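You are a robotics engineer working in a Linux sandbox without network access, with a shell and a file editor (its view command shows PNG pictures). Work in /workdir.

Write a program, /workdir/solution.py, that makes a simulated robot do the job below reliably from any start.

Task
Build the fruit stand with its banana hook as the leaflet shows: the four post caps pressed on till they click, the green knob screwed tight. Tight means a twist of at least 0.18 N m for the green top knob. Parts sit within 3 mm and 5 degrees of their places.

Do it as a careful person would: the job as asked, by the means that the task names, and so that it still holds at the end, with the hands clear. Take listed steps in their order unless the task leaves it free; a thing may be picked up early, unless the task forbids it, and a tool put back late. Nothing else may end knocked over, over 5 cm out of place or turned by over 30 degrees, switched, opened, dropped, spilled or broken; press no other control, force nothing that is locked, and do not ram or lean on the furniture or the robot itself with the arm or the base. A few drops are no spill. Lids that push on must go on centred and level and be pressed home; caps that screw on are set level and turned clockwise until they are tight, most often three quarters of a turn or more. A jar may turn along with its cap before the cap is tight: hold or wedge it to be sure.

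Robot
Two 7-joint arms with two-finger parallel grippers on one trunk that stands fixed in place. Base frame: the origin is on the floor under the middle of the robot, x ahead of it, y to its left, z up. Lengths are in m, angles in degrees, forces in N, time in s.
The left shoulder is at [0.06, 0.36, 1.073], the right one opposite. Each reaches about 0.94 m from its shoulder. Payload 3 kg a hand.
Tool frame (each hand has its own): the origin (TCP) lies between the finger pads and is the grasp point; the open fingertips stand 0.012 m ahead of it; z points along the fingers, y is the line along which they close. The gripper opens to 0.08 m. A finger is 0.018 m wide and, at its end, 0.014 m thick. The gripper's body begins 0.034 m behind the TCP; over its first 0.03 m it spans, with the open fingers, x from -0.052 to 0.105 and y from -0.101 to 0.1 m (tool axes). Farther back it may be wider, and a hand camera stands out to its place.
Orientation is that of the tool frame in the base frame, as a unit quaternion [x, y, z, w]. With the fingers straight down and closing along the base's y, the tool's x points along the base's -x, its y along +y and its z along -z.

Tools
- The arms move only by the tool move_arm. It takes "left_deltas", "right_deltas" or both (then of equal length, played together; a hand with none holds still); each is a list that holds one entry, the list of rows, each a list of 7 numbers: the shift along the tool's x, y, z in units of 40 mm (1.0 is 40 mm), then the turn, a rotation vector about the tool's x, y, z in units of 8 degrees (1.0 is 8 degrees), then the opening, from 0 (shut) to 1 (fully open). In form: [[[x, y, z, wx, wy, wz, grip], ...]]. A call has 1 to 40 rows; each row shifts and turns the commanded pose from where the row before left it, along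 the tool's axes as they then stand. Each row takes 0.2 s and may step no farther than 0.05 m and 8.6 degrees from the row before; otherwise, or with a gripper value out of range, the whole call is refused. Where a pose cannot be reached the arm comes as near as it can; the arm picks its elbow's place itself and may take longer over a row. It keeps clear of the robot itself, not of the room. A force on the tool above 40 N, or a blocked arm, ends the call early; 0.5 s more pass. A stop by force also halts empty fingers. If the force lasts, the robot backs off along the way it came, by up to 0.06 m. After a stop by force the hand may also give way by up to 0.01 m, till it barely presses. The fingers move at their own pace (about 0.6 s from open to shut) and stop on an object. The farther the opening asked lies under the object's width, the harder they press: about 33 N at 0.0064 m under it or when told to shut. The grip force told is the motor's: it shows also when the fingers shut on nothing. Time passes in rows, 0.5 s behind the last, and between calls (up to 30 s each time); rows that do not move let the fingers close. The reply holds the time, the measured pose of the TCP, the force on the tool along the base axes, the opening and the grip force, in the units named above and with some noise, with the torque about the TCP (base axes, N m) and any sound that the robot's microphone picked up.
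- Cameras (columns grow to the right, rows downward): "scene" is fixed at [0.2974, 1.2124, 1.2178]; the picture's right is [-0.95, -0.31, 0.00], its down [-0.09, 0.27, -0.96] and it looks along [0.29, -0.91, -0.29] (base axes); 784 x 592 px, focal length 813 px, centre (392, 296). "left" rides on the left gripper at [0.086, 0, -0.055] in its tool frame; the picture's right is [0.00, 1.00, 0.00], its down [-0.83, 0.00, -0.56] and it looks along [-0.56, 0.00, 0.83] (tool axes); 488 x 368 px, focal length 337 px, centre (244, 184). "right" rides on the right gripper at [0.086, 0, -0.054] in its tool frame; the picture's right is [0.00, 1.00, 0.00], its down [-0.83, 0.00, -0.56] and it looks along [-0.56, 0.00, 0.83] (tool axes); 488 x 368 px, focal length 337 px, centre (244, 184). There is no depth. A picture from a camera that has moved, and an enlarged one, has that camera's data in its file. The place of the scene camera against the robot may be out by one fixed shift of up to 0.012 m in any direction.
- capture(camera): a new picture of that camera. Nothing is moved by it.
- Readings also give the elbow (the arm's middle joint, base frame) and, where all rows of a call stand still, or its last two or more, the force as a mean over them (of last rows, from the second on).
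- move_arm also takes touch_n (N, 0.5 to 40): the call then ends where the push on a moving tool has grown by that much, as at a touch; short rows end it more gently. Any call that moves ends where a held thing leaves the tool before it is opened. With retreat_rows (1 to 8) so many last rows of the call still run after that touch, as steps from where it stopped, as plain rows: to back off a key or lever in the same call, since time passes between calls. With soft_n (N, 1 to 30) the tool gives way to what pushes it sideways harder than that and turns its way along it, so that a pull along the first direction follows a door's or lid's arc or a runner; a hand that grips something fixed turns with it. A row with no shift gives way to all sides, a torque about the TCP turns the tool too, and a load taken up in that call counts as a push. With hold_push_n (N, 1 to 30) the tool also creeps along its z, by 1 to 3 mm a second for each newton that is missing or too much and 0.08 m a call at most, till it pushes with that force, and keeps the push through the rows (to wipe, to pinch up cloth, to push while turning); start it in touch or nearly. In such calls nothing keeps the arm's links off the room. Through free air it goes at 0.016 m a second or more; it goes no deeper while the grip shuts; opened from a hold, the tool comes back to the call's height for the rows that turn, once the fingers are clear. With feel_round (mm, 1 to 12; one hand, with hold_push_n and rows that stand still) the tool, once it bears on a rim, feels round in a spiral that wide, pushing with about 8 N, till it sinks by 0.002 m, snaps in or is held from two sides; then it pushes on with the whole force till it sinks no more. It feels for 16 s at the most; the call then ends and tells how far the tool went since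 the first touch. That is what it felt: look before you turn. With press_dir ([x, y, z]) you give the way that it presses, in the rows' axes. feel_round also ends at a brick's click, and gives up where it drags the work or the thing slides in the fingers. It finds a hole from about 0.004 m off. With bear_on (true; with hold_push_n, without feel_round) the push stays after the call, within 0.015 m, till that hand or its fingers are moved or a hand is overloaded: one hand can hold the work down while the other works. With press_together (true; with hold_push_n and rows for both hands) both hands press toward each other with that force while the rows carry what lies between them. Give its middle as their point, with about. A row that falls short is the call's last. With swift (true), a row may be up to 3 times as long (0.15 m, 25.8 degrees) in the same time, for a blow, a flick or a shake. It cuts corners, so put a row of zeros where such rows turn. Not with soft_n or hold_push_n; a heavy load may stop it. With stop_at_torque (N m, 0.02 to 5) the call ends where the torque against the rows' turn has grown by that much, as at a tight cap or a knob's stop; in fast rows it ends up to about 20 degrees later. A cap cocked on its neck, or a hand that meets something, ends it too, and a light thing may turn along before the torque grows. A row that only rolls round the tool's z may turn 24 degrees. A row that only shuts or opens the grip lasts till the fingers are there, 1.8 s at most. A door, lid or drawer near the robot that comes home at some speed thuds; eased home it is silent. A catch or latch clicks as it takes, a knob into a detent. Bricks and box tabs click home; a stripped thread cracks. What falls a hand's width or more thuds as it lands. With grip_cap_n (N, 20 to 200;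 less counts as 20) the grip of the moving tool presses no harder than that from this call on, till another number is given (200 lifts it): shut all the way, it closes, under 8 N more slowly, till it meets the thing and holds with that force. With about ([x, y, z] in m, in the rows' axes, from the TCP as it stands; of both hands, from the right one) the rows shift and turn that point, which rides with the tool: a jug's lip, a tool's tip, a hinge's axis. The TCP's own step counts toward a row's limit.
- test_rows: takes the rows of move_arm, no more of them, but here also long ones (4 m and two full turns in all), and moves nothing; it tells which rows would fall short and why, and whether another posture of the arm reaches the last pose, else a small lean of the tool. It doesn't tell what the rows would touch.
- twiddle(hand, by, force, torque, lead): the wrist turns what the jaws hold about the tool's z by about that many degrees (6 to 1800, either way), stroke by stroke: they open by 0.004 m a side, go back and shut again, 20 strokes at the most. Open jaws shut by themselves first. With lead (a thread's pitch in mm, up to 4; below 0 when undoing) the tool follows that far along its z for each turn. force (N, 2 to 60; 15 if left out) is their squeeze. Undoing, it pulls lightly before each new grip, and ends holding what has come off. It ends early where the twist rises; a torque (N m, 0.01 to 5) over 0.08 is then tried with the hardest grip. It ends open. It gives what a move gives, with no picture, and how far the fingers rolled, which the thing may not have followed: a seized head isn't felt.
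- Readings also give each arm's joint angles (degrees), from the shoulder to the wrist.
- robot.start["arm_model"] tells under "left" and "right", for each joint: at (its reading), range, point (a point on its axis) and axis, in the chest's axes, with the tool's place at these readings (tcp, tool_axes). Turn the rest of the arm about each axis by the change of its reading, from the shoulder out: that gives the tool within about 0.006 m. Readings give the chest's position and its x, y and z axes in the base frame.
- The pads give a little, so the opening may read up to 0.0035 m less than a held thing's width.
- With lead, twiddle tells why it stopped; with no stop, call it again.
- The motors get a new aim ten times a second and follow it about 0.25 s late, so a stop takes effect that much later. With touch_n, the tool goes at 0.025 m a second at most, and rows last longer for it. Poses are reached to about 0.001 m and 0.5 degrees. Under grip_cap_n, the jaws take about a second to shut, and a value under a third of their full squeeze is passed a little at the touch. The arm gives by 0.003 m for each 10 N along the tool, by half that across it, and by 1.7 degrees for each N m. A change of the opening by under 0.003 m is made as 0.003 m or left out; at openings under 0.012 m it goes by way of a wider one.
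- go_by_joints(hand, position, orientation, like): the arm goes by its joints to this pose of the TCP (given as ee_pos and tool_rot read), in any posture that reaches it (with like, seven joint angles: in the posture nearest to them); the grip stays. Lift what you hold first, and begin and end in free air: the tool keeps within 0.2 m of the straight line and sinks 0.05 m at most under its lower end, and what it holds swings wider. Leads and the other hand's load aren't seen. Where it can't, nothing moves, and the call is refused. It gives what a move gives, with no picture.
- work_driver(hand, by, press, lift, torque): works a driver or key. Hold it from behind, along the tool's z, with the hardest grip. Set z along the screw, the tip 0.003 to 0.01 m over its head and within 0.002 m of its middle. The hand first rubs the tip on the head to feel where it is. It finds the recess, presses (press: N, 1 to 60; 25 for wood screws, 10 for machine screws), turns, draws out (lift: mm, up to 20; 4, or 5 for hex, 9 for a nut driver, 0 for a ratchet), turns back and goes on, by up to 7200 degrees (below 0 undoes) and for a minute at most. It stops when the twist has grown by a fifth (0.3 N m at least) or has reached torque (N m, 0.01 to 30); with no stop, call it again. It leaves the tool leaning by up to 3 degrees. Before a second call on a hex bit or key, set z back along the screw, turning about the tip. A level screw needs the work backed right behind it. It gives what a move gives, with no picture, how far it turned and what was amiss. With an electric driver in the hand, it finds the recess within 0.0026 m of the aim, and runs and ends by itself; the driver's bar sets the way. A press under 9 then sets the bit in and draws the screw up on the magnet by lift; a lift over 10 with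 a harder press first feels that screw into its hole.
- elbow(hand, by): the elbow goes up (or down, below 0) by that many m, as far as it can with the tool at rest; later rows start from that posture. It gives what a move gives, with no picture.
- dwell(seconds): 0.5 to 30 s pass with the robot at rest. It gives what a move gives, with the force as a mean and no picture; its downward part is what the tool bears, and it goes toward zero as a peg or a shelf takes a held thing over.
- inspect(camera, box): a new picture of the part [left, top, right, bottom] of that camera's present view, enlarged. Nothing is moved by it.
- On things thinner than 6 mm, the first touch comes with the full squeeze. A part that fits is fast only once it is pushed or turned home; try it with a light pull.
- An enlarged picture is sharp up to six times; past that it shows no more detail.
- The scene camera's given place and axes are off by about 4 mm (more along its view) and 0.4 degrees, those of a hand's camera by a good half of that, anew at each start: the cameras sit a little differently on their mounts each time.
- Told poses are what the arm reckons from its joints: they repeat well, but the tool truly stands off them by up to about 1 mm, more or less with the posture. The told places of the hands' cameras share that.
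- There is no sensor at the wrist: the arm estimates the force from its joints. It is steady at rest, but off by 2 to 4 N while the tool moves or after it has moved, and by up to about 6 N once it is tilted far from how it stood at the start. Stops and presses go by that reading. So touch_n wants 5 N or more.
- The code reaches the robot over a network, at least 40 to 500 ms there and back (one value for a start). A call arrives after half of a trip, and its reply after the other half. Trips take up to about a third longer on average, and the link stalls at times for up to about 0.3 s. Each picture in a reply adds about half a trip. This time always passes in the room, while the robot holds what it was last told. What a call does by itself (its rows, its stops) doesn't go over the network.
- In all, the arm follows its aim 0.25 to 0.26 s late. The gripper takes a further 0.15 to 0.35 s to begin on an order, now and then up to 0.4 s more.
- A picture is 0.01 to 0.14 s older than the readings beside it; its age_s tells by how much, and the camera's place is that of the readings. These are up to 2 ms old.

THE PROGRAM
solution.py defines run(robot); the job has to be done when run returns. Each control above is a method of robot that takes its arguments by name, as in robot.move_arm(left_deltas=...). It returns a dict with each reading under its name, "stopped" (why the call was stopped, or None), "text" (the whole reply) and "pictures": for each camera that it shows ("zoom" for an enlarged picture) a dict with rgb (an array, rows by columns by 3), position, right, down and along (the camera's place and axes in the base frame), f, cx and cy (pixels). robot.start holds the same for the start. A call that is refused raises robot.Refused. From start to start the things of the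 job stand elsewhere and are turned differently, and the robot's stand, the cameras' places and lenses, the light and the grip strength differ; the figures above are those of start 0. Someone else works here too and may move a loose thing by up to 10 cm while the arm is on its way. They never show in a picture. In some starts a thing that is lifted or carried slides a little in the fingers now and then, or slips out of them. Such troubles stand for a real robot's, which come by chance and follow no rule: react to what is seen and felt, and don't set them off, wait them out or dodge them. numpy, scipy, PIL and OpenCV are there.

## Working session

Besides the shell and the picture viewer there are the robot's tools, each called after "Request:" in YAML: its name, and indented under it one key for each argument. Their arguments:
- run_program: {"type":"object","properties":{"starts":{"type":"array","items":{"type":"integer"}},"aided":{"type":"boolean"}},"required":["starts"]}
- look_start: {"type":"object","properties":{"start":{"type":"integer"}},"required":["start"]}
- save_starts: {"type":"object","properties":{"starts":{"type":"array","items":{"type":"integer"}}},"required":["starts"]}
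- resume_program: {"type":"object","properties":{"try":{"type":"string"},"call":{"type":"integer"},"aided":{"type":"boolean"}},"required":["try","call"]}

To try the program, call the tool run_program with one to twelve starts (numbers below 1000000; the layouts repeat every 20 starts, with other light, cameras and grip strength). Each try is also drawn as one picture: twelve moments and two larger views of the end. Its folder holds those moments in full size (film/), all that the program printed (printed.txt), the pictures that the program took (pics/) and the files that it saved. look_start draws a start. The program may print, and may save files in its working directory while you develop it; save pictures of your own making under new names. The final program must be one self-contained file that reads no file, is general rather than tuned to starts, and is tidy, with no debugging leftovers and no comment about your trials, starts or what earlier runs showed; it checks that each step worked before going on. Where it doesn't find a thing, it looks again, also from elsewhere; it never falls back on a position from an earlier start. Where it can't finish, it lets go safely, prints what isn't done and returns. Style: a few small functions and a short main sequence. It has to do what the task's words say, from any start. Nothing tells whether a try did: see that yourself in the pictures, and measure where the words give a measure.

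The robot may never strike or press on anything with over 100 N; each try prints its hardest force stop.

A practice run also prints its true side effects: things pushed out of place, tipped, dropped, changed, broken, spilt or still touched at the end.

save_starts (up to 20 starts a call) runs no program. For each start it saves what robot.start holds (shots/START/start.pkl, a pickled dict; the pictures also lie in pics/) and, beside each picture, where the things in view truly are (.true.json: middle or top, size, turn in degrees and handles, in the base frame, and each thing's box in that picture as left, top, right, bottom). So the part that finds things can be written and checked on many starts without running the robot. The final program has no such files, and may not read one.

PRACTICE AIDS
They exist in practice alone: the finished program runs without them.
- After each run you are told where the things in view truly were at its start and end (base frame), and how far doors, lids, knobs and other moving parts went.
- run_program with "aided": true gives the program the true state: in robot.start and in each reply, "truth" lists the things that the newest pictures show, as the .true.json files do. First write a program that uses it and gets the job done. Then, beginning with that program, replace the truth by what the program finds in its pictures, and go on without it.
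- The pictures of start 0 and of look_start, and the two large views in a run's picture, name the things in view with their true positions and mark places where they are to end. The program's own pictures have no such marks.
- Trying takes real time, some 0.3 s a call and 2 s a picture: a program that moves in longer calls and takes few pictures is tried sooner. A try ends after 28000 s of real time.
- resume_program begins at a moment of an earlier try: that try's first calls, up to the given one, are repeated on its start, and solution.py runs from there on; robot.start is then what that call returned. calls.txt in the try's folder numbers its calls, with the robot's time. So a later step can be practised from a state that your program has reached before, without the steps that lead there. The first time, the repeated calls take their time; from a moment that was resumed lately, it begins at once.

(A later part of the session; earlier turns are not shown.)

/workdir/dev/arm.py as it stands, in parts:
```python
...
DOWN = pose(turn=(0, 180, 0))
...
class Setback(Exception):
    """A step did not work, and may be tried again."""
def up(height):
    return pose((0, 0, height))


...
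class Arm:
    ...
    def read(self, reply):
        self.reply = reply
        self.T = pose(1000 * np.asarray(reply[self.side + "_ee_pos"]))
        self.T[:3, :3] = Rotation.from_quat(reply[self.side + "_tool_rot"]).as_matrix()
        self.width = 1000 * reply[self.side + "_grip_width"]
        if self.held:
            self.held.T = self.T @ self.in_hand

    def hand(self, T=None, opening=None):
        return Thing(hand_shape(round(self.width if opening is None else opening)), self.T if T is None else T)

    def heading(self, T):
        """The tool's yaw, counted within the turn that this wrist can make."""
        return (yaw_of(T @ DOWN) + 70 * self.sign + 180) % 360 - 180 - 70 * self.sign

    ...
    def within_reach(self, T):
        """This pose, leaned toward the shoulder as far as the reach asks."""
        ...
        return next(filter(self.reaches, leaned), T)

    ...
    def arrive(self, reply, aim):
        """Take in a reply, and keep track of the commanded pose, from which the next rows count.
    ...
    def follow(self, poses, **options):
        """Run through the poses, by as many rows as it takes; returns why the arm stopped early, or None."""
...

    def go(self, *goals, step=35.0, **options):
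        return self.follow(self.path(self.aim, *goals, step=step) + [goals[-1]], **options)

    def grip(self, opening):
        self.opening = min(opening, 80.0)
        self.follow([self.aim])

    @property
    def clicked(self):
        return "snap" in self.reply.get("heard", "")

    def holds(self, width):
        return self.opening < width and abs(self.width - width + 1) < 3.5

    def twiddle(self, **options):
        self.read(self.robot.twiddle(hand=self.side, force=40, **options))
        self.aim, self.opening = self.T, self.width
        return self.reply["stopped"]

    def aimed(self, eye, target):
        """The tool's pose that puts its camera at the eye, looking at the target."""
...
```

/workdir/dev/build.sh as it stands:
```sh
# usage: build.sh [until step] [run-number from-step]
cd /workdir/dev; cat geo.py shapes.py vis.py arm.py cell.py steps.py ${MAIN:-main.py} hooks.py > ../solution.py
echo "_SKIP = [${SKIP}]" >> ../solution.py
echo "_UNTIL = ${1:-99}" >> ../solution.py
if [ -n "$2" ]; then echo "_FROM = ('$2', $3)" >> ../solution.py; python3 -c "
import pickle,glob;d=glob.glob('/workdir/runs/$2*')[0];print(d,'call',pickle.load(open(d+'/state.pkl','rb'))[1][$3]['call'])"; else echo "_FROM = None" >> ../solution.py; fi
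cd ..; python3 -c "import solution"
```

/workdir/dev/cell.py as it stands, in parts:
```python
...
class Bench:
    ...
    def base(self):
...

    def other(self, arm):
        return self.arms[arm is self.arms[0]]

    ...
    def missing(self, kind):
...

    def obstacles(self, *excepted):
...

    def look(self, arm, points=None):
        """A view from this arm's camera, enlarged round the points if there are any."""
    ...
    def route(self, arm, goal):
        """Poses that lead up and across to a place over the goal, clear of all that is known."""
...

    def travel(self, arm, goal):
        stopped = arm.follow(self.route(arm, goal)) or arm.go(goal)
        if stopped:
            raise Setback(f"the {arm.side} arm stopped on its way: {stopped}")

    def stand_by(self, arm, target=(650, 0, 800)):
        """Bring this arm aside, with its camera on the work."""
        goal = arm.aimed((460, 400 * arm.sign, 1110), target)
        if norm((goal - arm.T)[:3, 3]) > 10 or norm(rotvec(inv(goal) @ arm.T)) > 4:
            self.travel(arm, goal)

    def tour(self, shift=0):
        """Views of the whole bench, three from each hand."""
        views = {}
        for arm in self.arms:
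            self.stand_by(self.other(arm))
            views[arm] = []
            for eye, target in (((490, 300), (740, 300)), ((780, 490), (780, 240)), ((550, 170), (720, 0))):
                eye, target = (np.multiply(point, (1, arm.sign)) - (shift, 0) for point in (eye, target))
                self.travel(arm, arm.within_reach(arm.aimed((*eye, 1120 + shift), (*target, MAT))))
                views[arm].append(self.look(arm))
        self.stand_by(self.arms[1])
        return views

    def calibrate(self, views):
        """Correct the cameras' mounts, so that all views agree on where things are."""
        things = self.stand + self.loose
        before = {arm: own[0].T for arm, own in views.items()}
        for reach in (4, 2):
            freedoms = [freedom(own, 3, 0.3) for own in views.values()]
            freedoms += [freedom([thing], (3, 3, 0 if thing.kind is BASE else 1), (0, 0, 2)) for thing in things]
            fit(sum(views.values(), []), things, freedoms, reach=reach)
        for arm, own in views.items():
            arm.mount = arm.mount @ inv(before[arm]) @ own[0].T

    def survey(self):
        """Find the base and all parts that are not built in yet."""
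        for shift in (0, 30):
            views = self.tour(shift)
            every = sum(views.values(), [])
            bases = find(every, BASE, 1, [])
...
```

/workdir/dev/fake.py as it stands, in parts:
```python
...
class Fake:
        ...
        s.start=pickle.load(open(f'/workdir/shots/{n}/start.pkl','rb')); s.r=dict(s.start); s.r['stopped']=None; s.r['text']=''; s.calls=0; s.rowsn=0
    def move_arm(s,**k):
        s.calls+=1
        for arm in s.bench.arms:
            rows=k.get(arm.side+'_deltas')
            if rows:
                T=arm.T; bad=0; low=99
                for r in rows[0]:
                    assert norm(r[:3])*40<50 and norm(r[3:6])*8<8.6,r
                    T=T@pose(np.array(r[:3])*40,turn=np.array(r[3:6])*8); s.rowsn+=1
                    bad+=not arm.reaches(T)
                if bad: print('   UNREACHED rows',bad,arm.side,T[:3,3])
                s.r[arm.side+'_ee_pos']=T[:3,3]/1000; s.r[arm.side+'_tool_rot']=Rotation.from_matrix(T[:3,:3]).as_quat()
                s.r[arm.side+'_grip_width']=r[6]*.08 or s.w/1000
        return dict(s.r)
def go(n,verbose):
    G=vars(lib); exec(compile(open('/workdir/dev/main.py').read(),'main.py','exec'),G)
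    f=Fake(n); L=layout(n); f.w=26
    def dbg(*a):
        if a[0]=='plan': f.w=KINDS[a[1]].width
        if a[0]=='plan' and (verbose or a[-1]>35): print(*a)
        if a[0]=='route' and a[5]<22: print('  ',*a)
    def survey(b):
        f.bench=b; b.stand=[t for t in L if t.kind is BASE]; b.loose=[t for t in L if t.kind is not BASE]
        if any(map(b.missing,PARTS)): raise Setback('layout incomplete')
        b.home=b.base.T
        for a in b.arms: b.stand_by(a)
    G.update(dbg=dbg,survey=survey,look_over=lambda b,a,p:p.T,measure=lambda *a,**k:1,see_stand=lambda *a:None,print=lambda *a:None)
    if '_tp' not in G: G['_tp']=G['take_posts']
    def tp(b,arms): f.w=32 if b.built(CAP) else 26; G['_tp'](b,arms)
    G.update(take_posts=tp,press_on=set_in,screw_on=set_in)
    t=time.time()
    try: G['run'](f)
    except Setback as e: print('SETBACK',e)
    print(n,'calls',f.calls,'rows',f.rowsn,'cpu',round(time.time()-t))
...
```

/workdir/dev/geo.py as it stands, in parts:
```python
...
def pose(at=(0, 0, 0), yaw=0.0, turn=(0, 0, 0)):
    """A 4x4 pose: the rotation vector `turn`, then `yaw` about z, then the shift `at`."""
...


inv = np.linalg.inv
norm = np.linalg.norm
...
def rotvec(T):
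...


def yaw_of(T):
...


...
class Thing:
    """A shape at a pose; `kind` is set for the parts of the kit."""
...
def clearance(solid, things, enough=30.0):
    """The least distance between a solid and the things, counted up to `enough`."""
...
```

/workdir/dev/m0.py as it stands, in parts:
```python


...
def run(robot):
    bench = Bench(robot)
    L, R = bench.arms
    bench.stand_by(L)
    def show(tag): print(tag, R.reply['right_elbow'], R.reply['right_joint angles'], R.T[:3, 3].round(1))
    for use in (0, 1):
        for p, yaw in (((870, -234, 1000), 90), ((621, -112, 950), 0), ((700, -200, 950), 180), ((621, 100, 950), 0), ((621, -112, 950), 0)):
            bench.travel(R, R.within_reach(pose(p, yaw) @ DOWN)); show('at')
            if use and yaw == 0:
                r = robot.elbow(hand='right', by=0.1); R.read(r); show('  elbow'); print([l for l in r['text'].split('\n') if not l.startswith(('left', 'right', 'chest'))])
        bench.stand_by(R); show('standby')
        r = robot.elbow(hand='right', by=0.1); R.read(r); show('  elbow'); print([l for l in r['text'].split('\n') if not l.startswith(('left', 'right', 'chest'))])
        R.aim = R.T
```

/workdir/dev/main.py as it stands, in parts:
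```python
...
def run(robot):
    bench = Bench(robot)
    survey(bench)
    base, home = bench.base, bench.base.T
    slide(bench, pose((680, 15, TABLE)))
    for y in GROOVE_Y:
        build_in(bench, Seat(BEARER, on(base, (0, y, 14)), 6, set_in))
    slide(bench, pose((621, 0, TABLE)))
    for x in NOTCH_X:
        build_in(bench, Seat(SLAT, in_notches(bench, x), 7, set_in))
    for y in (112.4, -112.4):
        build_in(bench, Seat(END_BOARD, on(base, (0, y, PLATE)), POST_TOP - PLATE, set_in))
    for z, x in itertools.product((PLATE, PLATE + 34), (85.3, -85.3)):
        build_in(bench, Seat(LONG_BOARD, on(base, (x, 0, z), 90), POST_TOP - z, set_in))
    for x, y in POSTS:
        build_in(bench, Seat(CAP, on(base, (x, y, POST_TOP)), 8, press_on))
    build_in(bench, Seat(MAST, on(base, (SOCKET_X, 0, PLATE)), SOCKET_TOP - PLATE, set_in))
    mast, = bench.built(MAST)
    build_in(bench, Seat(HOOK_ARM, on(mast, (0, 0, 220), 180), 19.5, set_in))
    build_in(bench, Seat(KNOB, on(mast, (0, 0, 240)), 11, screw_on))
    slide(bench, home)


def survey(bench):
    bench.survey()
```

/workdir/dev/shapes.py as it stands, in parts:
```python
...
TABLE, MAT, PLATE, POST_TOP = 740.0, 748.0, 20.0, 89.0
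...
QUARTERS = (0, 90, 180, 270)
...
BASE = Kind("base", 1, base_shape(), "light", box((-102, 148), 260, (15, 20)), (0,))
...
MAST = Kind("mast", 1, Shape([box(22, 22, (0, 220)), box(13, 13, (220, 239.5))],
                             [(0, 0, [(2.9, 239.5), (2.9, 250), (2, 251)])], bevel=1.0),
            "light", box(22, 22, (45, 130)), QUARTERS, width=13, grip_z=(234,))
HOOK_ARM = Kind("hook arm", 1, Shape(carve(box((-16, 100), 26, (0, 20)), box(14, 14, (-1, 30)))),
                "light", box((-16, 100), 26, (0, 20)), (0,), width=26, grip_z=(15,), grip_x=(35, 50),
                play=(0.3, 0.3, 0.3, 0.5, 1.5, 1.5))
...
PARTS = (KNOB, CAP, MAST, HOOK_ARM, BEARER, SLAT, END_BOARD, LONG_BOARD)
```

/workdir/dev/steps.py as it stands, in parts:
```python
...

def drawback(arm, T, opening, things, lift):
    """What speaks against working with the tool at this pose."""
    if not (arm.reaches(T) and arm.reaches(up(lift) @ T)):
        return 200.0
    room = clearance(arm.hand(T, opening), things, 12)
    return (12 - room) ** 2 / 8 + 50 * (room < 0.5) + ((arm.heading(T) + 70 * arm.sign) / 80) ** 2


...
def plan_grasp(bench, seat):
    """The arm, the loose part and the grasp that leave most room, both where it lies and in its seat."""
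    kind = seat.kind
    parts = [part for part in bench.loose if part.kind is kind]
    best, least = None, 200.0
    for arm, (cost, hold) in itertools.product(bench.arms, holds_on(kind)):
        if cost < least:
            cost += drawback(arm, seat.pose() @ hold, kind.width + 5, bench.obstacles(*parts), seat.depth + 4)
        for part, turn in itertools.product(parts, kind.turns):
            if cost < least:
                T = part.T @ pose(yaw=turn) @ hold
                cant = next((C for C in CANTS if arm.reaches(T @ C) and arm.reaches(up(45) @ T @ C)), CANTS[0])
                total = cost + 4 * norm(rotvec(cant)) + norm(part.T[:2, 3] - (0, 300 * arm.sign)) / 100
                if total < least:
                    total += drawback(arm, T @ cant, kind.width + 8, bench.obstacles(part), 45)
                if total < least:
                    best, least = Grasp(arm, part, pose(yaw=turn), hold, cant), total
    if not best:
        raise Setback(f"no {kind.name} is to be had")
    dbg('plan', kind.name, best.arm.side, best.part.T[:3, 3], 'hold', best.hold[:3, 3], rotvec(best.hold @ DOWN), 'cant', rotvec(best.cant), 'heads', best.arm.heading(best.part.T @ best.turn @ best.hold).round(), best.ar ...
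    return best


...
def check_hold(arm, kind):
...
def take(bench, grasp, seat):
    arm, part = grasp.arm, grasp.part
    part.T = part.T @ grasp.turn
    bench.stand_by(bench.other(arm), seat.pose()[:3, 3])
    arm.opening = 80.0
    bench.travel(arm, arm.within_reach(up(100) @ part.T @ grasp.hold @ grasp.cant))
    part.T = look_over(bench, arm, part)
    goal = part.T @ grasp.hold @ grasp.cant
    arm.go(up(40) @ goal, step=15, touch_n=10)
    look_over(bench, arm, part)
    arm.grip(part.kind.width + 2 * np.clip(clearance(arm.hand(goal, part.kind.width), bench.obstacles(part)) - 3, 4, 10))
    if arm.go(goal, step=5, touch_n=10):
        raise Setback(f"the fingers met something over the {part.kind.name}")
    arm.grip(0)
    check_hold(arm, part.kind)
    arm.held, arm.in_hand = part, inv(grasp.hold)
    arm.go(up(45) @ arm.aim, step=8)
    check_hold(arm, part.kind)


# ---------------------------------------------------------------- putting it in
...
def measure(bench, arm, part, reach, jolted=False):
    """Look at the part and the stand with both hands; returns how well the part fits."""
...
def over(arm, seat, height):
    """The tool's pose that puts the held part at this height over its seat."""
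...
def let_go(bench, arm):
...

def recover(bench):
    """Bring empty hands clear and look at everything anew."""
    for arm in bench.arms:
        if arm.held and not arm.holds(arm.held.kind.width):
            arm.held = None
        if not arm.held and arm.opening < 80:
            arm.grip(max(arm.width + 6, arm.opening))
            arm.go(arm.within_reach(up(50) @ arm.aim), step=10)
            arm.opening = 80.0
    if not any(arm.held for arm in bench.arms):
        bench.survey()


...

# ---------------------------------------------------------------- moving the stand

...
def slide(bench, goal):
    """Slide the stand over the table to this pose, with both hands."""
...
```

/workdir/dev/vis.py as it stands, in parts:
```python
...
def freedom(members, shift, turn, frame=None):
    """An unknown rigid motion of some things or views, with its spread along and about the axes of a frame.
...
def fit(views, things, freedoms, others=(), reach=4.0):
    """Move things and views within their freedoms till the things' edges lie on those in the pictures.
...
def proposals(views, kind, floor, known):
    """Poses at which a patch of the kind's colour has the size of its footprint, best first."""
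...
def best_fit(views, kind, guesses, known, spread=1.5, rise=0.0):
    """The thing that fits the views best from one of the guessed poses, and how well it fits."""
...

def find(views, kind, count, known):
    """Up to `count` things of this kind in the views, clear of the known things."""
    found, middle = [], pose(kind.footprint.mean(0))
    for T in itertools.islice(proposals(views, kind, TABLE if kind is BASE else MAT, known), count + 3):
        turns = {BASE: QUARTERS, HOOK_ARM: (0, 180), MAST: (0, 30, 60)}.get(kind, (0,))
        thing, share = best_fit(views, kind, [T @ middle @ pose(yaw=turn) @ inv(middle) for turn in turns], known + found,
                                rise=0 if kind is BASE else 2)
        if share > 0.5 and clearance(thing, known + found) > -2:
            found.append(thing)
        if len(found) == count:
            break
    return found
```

Request:
run_program:
  starts: [108]

```text
start 108: the program ran to its end; ended at 77 s after 31 calls; force stops 0; side effects: none; picture: runs/020_start108/film.png
truly, at the start (base frame, m): bamboo base with posts middle [0.749, 0.034, 0.788], turned -90.0 degrees; long dark board middle [0.867, 0.325, 0.765], turned -90.0 degrees; floor slat middle [0.713, 0.325, 0.755], turned -90.0 degrees; long dark board middle [0.829, 0.325, 0.765], turned -90.0 degrees; floor slat middle [0.669, 0.325, 0.755], turned -90.0 degrees; long dark board middle [0.791, 0.325, 0.765], turned -90.0 degrees; floor slat middle [0.625, 0.325, 0.755], turned -90.0 degrees; long dark board middle [0.753, 0.325, 0.765], turned -90.0 degrees; floor slat middle [0.581, 0.325, 0.755], turned -90.0 degrees; end board with hand slot middle [0.87, -0.233, 0.782], turned -92.0 degrees; notched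 bearer middle [0.712, -0.158, 0.758], turned -92.0 degrees; end board with hand slot middle [0.83, -0.232, 0.782], turned -92.0 degrees; notched bearer middle [0.711, -0.203, 0.758], turned -92.0 degrees; mast middle [0.845, -0.382, 0.873], turned -92.0 degrees; banana hook arm middle [0.707, -0.258, 0.76], turned -92.0 degrees; green top knob middle [0.616, -0.355, 0.761], turned -92.0 degrees
truly, at the end (base frame, m): bamboo base with posts middle [0.749, 0.034, 0.788], turned -90.0 degrees; long dark board middle [0.867, 0.325, 0.765], turned -90.0 degrees; floor slat middle [0.713, 0.325, 0.755], turned -90.0 degrees; long dark board middle [0.829, 0.325, 0.765], turned -90.0 degrees; floor slat middle [0.669, 0.325, 0.755], turned -90.0 degrees; long dark board middle [0.791, 0.325, 0.765], turned -90.0 degrees; floor slat middle [0.625, 0.325, 0.755], turned -90.0 degrees; long dark board middle [0.753, 0.325, 0.765], turned -90.0 degrees; floor slat middle [0.581, 0.325, 0.755], turned -90.0 degrees; end board with hand slot middle [0.87, -0.233, 0.782], turned -92.0 degrees; notched bearer middle [0.712, -0.158, 0.758], turned -92.0 degrees; end board with hand slot middle [0.83, -0.232, 0.782], turned -92.0 degrees; notched bearer middle [0.711, -0.203, 0.758], turned -92.0 degrees; mast middle [0.845, -0.382, 0.873], turned -92.0 degrees; banana hook arm middle [0.707, -0.258, 0.76], turned -92.0 degrees; green top knob middle [0.616, -0.355, 0.761], turned -92.0 degrees
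at [0.3701, -0.3192, 1.1658] [4.8, 59.0, 10.2, 39.4, -9.1, 74.2, -78.6] [ 870.5 -233.7 1000.9]
at [0.2271, -0.2901, 1.345] [22.0, 19.0, 1.9, 111.7, -0.8, 49.5, 24.3] [ 621.3 -112.7  950.2]
at [0.2812, -0.357, 1.3129] [-8.5, 29.0, 25.9, 99.6, -15.0, 55.0, -156.7] [ 700.5 -199.7  950.2]
at [0.2642, -0.197, 1.269] [38.1, 38.5, 1.7, 80.3, -1.1, 61.3, 39.9] [621.1 100.  949.5]
at [0.2229, -0.282, 1.345] [27.3, 19.0, -3.7, 111.8, 1.7, 49.3, 22.7] [ 621.1 -112.4  949.8]
standby [0.0122, -0.4231, 1.3899] [27.1, -26.1, -24.7, 144.1, 9.4, 49.6, -66.5] [ 501.9 -310.4 1090. ]
  elbow [0.0099, -0.3832, 1.3951] [10.6, -23.8, -9.2, 143.7, 18.6, 51.3, -73.4] [ 501.7 -310.  1089.8]
['t: 41.0']
at [0.368, -0.3068, 1.1691] [11.1, 58.3, -5.2, 40.6, 4.8, 73.4, -82.8] [ 869.6 -232.7  999.1]
at [0.213, -0.2609, 1.3439] [41.0, 19.8, -18.3, 111.8, 8.4, 49.6, 18.1] [ 620.7 -111.4  950.4]
  elbow [0.213, -0.2609, 1.3439] [41.0, 19.8, -18.3, 111.8, 8.4, 49.5, 18.1] [ 620.6 -111.4  950.3]
['t: 51.6']
at [0.2701, -0.3161, 1.3189] [10.1, 26.5, 4.5, 100.0, -2.7, 53.8, -164.1] [ 699.9 -200.   950.3]
at [0.2388, -0.1659, 1.265] [53.0, 39.9, -18.4, 79.9, 13.6, 62.3, 32.2] [621.1 100.4 950.9]
  elbow [0.2388, -0.1659, 1.265] [53.0, 39.9, -18.4, 79.9, 13.6, 62.3, 32.2] [621.1 100.5 950.9]
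['t: 65.8']
at [0.21, -0.254, 1.343] [45.2, 20.4, -22.8, 111.7, 9.9, 49.8, 17.2] [ 621.1 -112.4  950.2]
  elbow [0.21, -0.254, 1.343] [45.2, 20.4, -22.8, 111.7, 9.9, 49.8, 17.2] [ 621.1 -112.3  950.2]
['t: 70.1']
standby [0.02, -0.4821, 1.373] [46.0, -31.9, -42.3, 144.0, -4.5, 49.5, -55.8] [ 502.4 -309.5 1089.6]
  elbow [0.014, -0.4371, 1.3871] [32.3, -27.0, -29.6, 143.9, 6.4, 49.6, -64.2] [ 502.6 -310.  1089.7]
['t: 77.3']
```

```bash
cd /workdir/dev; python3 - <<'E'
s=open('arm.py').read()
s=s.replace('''    def grip(self, opening):''','''    def fold(self, goal):
        """Go to a pose near the shoulder by the joints, so that the elbow stays upright instead of swinging outward."""
        self.arrive(self.robot.go_by_joints(hand=self.side, position=(goal[:3, 3] / 1000).tolist(),
                                            orientation=Rotation.from_matrix(goal[:3, :3]).as_quat().tolist(),
                                            like=[0, -20, 0, 140, 0, 55, -self.heading(goal)]), goal)

    def grip(self, opening):''')
open('arm.py','w').write(s)
s=open('cell.py').read()
s=s.replace('''            self.travel(arm, goal)

    def tour''','''            if arm.T[2, 3] < goal[2, 3] - 10 or norm((goal - arm.T)[:3, 3]) > 120:
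                self.travel(arm, pose((590, 280 * arm.sign, goal[2, 3]), arm.heading(goal)) @ DOWN)
            arm.fold(goal)

    def tour''')
open('cell.py','w').write(s)
s=open('m0.py').read()
s=s[:s.index('    for use')]+'''    for use in (0, 1):
        for p, yaw in (((870, -234, 1000), 90), ((621, -112, 950), 0), ((700, -200, 950), 180), ((621, 100, 950), 0), ((621, -112, 950), 0)):
            bench.travel(R, R.within_reach(pose(p, yaw) @ DOWN)); show('at')
        bench.stand_by(R); show('standby')
    bench.stand_by(R, (750, 0, 1000)); show('standby')
    bench.stand_by(R, (540, 112, 830)); show('standby')
    bench.stand_by(R, (540, -112, 830)); show('standby')
'''
open('m0.py','w').write(s)
E
MAIN=m0.py sh build.sh
```

```text
(no output)
```

Request:
run_program:
  starts: [108]

```text
start 108: the program ran to its end; ended at 81 s after 34 calls; force stops 0; side effects: none; picture: runs/021_start108/film.png
truly, at the start (base frame, m): bamboo base with posts middle [0.749, 0.034, 0.788], turned -90.0 degrees; long dark board middle [0.867, 0.325, 0.765], turned -90.0 degrees; floor slat middle [0.713, 0.325, 0.755], turned -90.0 degrees; long dark board middle [0.829, 0.325, 0.765], turned -90.0 degrees; floor slat middle [0.669, 0.325, 0.755], turned -90.0 degrees; long dark board middle [0.791, 0.325, 0.765], turned -90.0 degrees; floor slat middle [0.625, 0.325, 0.755], turned -90.0 degrees; long dark board middle [0.753, 0.325, 0.765], turned -90.0 degrees; floor slat middle [0.581, 0.325, 0.755], turned -90.0 degrees; end board with hand slot middle [0.87, -0.233, 0.782], turned -92.0 degrees; notched bearer middle [0.712, -0.158, 0.758], turned -92.0 degrees; end board with hand slot middle [0.83, -0.232, 0.782], turned -92.0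 degrees; notched bearer middle [0.711, -0.203, 0.758], turned -92.0 degrees; mast middle [0.845, -0.382, 0.873], turned -92.0 degrees; banana hook arm middle [0.707, -0.258, 0.76], turned -92.0 degrees; green top knob middle [0.616, -0.355, 0.761], turned -92.0 degrees
truly, at the end (base frame, m): bamboo base with posts middle [0.749, 0.034, 0.788], turned -90.0 degrees; long dark board middle [0.867, 0.325, 0.765], turned -90.0 degrees; floor slat middle [0.713, 0.325, 0.755], turned -90.0 degrees; long dark board middle [0.829, 0.325, 0.765], turned -90.0 degrees; floor slat middle [0.669, 0.325, 0.755], turned -90.0 degrees; long dark board middle [0.791, 0.325, 0.765], turned -90.0 degrees; floor slat middle [0.625, 0.325, 0.755], turned -90.0 degrees; long dark board middle [0.753, 0.325, 0.765], turned -90.0 degrees; floor slat middle [0.581, 0.325, 0.755], turned -90.0 degrees; end board with hand slot middle [0.87, -0.233, 0.782], turned -92.0 degrees; notched bearer middle [0.712, -0.158, 0.758], turned -92.0 degrees; end board with hand slot middle [0.83, -0.232, 0.782], turned -92.0 degrees; notched bearer middle [0.711, -0.203, 0.758], turned -92.0 degrees; mast middle [0.845, -0.382, 0.873], turned -92.0 degrees; banana hook arm middle [0.707, -0.258, 0.76], turned -92.0 degrees; green top knob middle [0.616, -0.355, 0.761], turned -92.0 degrees
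at [0.3689, -0.3198, 1.1701] [4.7, 58.2, 10.1, 41.0, -9.3, 73.3, -78.5] [ 869.7 -233.6 1000.5]
at [0.2272, -0.289, 1.3449] [22.1, 19.0, 1.9, 111.7, -0.9, 49.5, 24.4] [ 621.1 -112.   950. ]
at [0.2812, -0.356, 1.314] [-8.4, 28.9, 25.8, 99.8, -15.1, 54.7, -156.5] [ 700.4 -199.9  950.1]
at [0.265, -0.197, 1.2691] [37.9, 38.6, 1.8, 80.0, -0.9, 61.5, 39.7] [621.4 100.  950.5]
at [0.2231, -0.282, 1.345] [27.3, 18.9, -3.7, 111.9, 1.4, 49.2, 22.8] [ 621.2 -112.5  950.2]
standby [0.0111, -0.396, 1.394] [16.2, -24.2, -14.5, 143.7, 15.9, 51.0, -71.4] [ 501.8 -310.  1089.5]
at [0.3659, -0.304, 1.1721] [12.9, 57.9, -9.6, 41.6, 8.6, 72.9, -83.7] [ 869.9 -234.  1000.1]
at [0.2081, -0.2461, 1.341] [49.4, 21.3, -27.3, 111.5, 12.5, 50.3, 15.8] [ 621.  -111.6  949.8]
at [0.2671, -0.305, 1.3189] [15.7, 26.4, -1.9, 100.1, 1.1, 53.6, -166.9] [ 699.9 -199.8  949.9]
at [0.2317, -0.156, 1.262] [57.2, 41.1, -24.2, 79.6, 17.5, 63.0, 30.4] [621.2 100.8 950.5]
at [0.2049, -0.2401, 1.3399] [52.4, 21.8, -30.6, 111.4, 14.0, 50.4, 14.6] [ 621.6 -112.   950.2]
standby [0.011, -0.3819, 1.395] [10.2, -23.6, -8.9, 143.5, 19.2, 51.6, -74.1] [ 502.4 -309.8 1089.3]
standby [-0.016, -0.4579, 1.3749] [31.7, -33.5, -32.3, 148.8, 29.1, 36.8, -74.3] [ 518.  -318.8 1128.3]
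standby [-0.004, -0.412, 1.3889] [19.8, -27.7, -19.5, 144.0, 21.0, 58.7, -89.9] [ 475.1 -299.8 1101.3]
standby [0.0132, -0.373, 1.3962] [7.7, -23.0, -4.5, 143.3, 12.1, 56.2, -77.5] [ 485.3 -307.6 1075.7]
```

```bash
cd /workdir; grep -E 'go_by|lag' runs/021_start108/trace.txt | cut -c1-600; cat runs/021_start108/calls.txt | tr '\n' ';'
```

```text
3 go_by_joints left {'hand': 'left', 'position': [0.5022129833893466, 0.31194201051562853, 1.0885140855130373], 'orientation': [0.5252370416731517, 0.8316682287926217, -0.09612603644495724, 0.1523607311244016], 'like': [0, -20, 0, 140, 0, 55, np.float64(64.54861907134)]} [0.5021, 0.3121, 1.0884] F [0.0, 1.1, 0.4] w 0.0801 E [0.0939, 0.6592, 1.199] J [82.0, -72.9, -65.2, 139.7, -53.7, 72.6, -19.5] 
16 go_by_joints right {'hand': 'right', 'position': [0.502222947936215, -0.30994873038892723, 1.0894373759211144], 'orientation': [-0.526485745325168, 0.8308486412246642, 0.09618784188212794, 0.15248342342231946], 'like': [0, -20, 0, 140, 0, 55, np.float64(-64.72260317547222)]} [0.5018, -0.31, 1.0895] F [1.6, 0.7, -0.4] w 0.0801 E [0.0111, -0.396, 1.394] J [16.2, -24.2, -14.5, 143.7, 15.9, 51.0, -71.4] 
# 28    lag [ 0.73 -0.57  0.94] [-0.1  -0.06  0.14]
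29 go_by_joints right {'hand': 'right', 'position': [0.502222947936215, -0.30994873038892723, 1.0894373759211144], 'orientation': [-0.526485745325168, 0.8308486412246642, 0.09618784188212794, 0.15248342342231946], 'like': [0, -20, 0, 140, 0, 55, np.float64(-64.72260317547222)]} [0.5024, -0.3098, 1.0893] F [2.6, 0.9, -0.2] w 0.0801 E [0.011, -0.3819, 1.395] J [10.2, -23.6, -8.9, 143.5, 19.2, 51.6, -74.1] 
32 go_by_joints right {'hand': 'right', 'position': [0.5181613768448474, -0.3189288603692413, 1.1289619240184554], 'orientation': [-0.423455394086411, 0.8276967873521235, 0.1670078245255148, 0.32819497859252916], 'like': [0, -20, 0, 140, 0, 55, np.float64(-54.189197867862845)]} [0.518, -0.3188, 1.1283] F [1.0, -0.1, -0.8] w 0.0801 E [-0.016, -0.4579, 1.3749] J [31.7, -33.5, -32.3, 148.8, 29.1, 36.8, -74.3] 
33 go_by_joints right {'hand': 'right', 'position': [0.4751251639601981, -0.29997261360239147, 1.1010232864788583], 'orientation': [-0.6326030474648779, 0.7374199612506204, 0.15373605357392323, 0.17997336169222056], 'like': [0, -20, 0, 140, 0, 55, np.float64(-81.24994238008125)]} [0.4751, -0.2998, 1.1013] F [0.4, -2.1, 2.2] w 0.0801 E [-0.004, -0.412, 1.3889] J [19.8, -27.7, -19.5, 144.0, 21.0, 58.7, -89.9] 
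34 go_by_joints right {'hand': 'right', 'position': [0.4850924425373298, -0.3078062568635996, 1.075568719831958], 'orientation': [-0.6023479087991458, 0.790610588256619, 0.0665296871233859, 0.08766809700845112], 'like': [0, -20, 0, 140, 0, 55, np.float64(-74.60587320941562)]} [0.4853, -0.3076, 1.0757] F [0.7, -1.4, 0.3] w 0.0801 E [0.0132, -0.373, 1.3962] J [7.7, -23.0, -4.5, 143.3, 12.1, 56.2, -77.5] 
1 3.0 s move_arm;2 4.0 s move_arm;3 6.8 s go_by_joints;4 10.5 s move_arm;5 11.7 s move_arm;6 15.5 s move_arm;7 16.7 s move_arm;8 22.3 s move_arm;9 23.3 s move_arm;10 29.0 s move_arm;11 30.0 s move_arm;12 32.4 s move_arm;13 33.4 s move_arm;14 36.8 s move_arm;15 37.8 s move_arm;16 39.4 s go_by_joints;17 43.0 s move_arm;18 44.4 s move_arm;19 48.2 s move_arm;20 49.4 s move_arm;21 55.0 s move_arm;22 56.0 s move_arm;23 61.6 s move_arm;24 62.6 s move_arm;25 65.1 s move_arm;26 66.1 s move_arm;27 69.5 s move_arm;28 70.5 s move_arm;29 72.4 s go_by_joints;30 75.2 s move_arm;31 76.9 s move_arm;32 78.8 s go_by_joints;33 80.1 s go_by_joints;34 81.3 s go_by_joints;
```

```bash
cd /workdir/dev
python3 - <<'E'
s=open('arm.py').read()
a=s.index('    def fold'); b=s.index('    def grip(self')
s=s[:a]+'''    def raise_elbow(self):
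        """Swing the elbow back up if it has drifted outward, where a wall may stand."""
        if self.sign * self.reply[self.side + "_elbow"][1] > 0.42:
            self.arrive(self.robot.elbow(hand=self.side, by=0.1), self.aim)

'''+s[b:]
open('arm.py','w').write(s)

s=open('vis.py').read()
a=s.index('def find(views')
s=s[:a]+'''def find(views, kind, count, known, guesses):
    """Up to `count` things of this kind in the views, clear of the known things: at the guessed poses, or anywhere."""
    found, middle = [], pose(kind.footprint.mean(0))
    floors = (TABLE,) if kind is BASE else (MAT, TABLE)
    for T in itertools.chain(guesses, *(itertools.islice(proposals(views, kind, z, known), count + 3) for z in floors)):
        turns = {BASE: QUARTERS, HOOK_ARM: (0, 180), MAST: (0, 30, 60)}.get(kind, (0,))
        thing, share = best_fit(views, kind, [T @ middle @ pose(yaw=turn) @ inv(middle) for turn in turns], known + found,
                                rise=0 if kind is BASE else 2)
        dbg('   find', kind.name, thing.T[:3, 3], yaw_of(thing.T).round(1), round(share, 2), round(clearance(thing, known + found), 1)) if share < 0.8 else 0
        if share > 0.5 and clearance(thing, known + found) > -2:
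            found.append(thing)
        if len(found) == count:
            break
    return found
'''
open('vis.py','w').write(s)

s=open('cell.py').read()
a=s.index('    def travel')
s=s[:a]+'''    def travel(self, arm, goal):
        arm.raise_elbow()
        stopped = arm.follow(self.route(arm, goal)) or arm.go(goal)
        if stopped:
            raise Setback(f"the {arm.side} arm stopped on its way: {stopped}")

    def stand_by(self, arm, target=(650, 0, 800)):
        """Bring this arm aside, with its camera on the work."""
        goal = arm.aimed((620, 400 * arm.sign, 1080), target)
        if norm((goal - arm.T)[:3, 3]) > 10 or norm(rotvec(inv(goal) @ arm.T)) > 4:
            self.travel(arm, goal)

    def tour(self, shift):
        """Views of the whole bench, three from each free hand."""
        views = {arm: [] for arm in self.arms if not arm.held}
        for arm, own in views.items():
            self.stand_by(self.other(arm))
            for eye, target in (((490, 300), (740, 300)), ((780, 490), (780, 240)), ((550, 170), (720, 0))):
                eye, target = (np.multiply(point, (1, arm.sign)) - (shift, 0) for point in (eye, target))
                self.travel(arm, arm.within_reach(arm.aimed((*eye, 1120 + shift), (*target, MAT))))
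                own.append(self.look(arm))
        self.stand_by(arm)
        return views

    def calibrate(self, views, things):
        """Correct the cameras' mounts, so that all views agree on where the things are."""
        before = {arm: own[0].T for arm, own in views.items()}
        for reach in (4, 2):
            freedoms = [freedom(own, 3, 0.3) for own in views.values()]
            freedoms += [freedom([thing], (3, 3, 0 if thing.kind is BASE else 1), (0, 0, 2)) for thing in things]
            fit(sum(views.values(), []), things, freedoms, reach=reach)
        for arm, own in views.items():
            arm.mount = arm.mount @ inv(before[arm]) @ own[0].T

    def survey(self, *hints):
        """Find the base and all parts that are not built in yet; the hints are things that may be there."""
        for shift in (0, 30):
            views = self.tour(shift)
            every = sum(views.values(), [])
            bases = find(every, BASE, 1, [], [thing.T for thing in self.stand[:1]])
            if not bases:
                continue
            self.move_stand(bases[0].T) if self.stand else self.stand.append(bases[0])
            if self.holder:
                return
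            earlier, self.loose = [*hints, *self.loose], []
            for _ in range(2):
                for kind in filter(self.missing, PARTS):
                    guesses = [thing.T for thing in earlier if thing.kind is kind]
                    self.loose += find(every, kind, self.missing(kind), self.obstacles(), guesses)
                if not earlier:
                    self.calibrate(views, self.obstacles())
                dbg('survey', self.base.T[:3, 3], 'missing', [k.name for k in PARTS if self.missing(k)])
                if not any(map(self.missing, PARTS)):
                    return
        if not self.stand:
            raise Setback("the base is not to be seen")

    def move_stand(self, T):
        motion = T @ inv(self.base.T)
        for thing in self.stand:
            thing.T = motion @ thing.T
'''
s=s.replace('''    def other(self, arm):''','''    @property
    def holder(self):
        return next((arm for arm in self.arms if arm.held), None)

    def other(self, arm):''')
open('cell.py','w').write(s)

s=open('steps.py').read()
s=s.replace('''    parts = [part for part in bench.loose if part.kind is kind]
    best''','''    parts = lodged(bench, seat) or [part for part in bench.loose if part.kind is kind]
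    best''')
s=s.replace('''def drawback(''','''def lodged(bench, seat):
    """The loose parts that lie in or on this seat."""
    return [part for part in bench.loose if part.kind is seat.kind and norm((part.T - seat.pose())[:2, 3]) < 12]


def sits(part, seat):
    off = inv(seat.pose()) @ part.T
    return norm(off[:3, 3]) < 3 and min(norm(rotvec(off @ pose(yaw=turn))) for turn in part.kind.turns) < 5


def drawback(''')
s=s.replace('''    arm.go(up(45) @ arm.aim, step=8)
    check_hold(arm, part.kind)
''','''    arm.go(up(45) @ arm.aim, step=8)
    check_hold(arm, part.kind)
    return arm
''')
a=s.index('def recover'); b=s.index('# ---------------------------------------------------------------- moving')
s=s[:a]+'''def free_hands(bench):
    """Open and raise the hands that carry nothing."""
    for arm in bench.arms:
        if arm.held and not arm.holds(arm.held.kind.width):
            arm.held = None
        if not arm.held and arm.opening < 80:
            arm.grip(max(arm.width + 6, arm.opening))
            arm.go(arm.within_reach(up(50) @ arm.aim), step=10)
            arm.opening = 80.0


def insist(step):
    """Make a step look at everything anew and try again after a setback."""
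    def tries(bench, goal):
        for left in reversed(range(4)):
            try:
                return step(bench, goal)
            except Setback as setback:
                dbg('SETBACK', setback)
                if not left:
                    raise
                print(f"{str(setback)[:90]}: trying again")
                free_hands(bench)
                bench.survey(*[Thing(goal.kind.shape, goal.pose(), goal.kind)] if isinstance(goal, Seat) else [])
    return tries


@insist
def build_in(bench, seat):
    """Take a part, bring it over its seat, fasten it there and see that it sits."""
    part = next((part for part in lodged(bench, seat) if seat.fasten is set_in and sits(part, seat)), None)
    if bench.holder or not part:
        arm = bench.holder or take(bench, plan_grasp(bench, seat), seat)
        part = arm.held
        bench.stand_by(bench.other(arm), seat.pose()[:3, 3])
        bench.travel(arm, arm.within_reach(over(arm, seat, seat.depth + 25)))
        check_hold(arm, part.kind)
        measure(bench, arm, part, 4)
        seat.fasten(bench, arm, seat)
        let_go(bench, arm)
        share = measure(bench, arm, part, 3)
        dbg('placed', part.kind.name, (inv(seat.pose()) @ part.T)[:3, 3], rotvec(inv(seat.pose()) @ part.T))
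        if seat.fasten is set_in and not (share > 0.45 and sits(part, seat)):
            raise Setback(f"the {part.kind.name} does not sit right")
    part.T = seat.pose()
    bench.loose.remove(part)
    bench.stand.append(part)


'''+s[b:]
open('steps.py','w').write(s)
s=open('main.py').read()
s=s.replace('''    slide(bench, home)
''','''    slide(bench, home)
    for arm in bench.arms:
        bench.stand_by(arm)
''')
open('main.py','w').write(s)
s=open('fake.py').read()
s=s.replace("    def move_arm(s,**k):","    def elbow(s,**k): return dict(s.r)\n    def move_arm(s,**k):").replace("measure=lambda *a,**k:1,","measure=lambda *a,**k:1,sits=lambda p,s:True,")
open('fake.py','w').write(s)
E
sh build.sh; timeout 550 python3 fake.py 0 0 7 13
```

```text
   route right [594.7 -97.4 925. ] 90 room 20.700000000000074 18
plan slat left [713. 325. 748.] hold [ 0.   0.  14.5] [  0.  -0. 180.] cant [0. 0. 0.] heads -90.0 -90.0 cost 37.6
plan end board right [ 876. -227.  748.] hold [-15.   0.  61.] [ 0. -8.  0.] cant [7. 0. 0.] heads 91.0 0.0 cost 42.5
0 calls 374 rows 2208 cpu 11
plan slat left [713. 315. 748.] hold [ 0.   0.  14.5] [  0.  -0. 180.] cant [0. 0. 0.] heads -92.0 -90.0 cost 37.6
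7 calls 374 rows 2183 cpu 10
   route right [594.7 -97.4 925. ] 90 room 20.699999999999974 18
plan slat left [707. 309. 748.] hold [ 0.   0.  14.5] [  0.  -0. 180.] cant [0. 0. 0.] heads -91.0 -90.0 cost 37.5
plan end board right [ 880. -232.  748.] hold [-15.   0.  61.] [ 0. -8.  0.] cant [8. 0. 0.] heads 92.0 0.0 cost 46.1
13 calls 374 rows 2256 cpu 10
```

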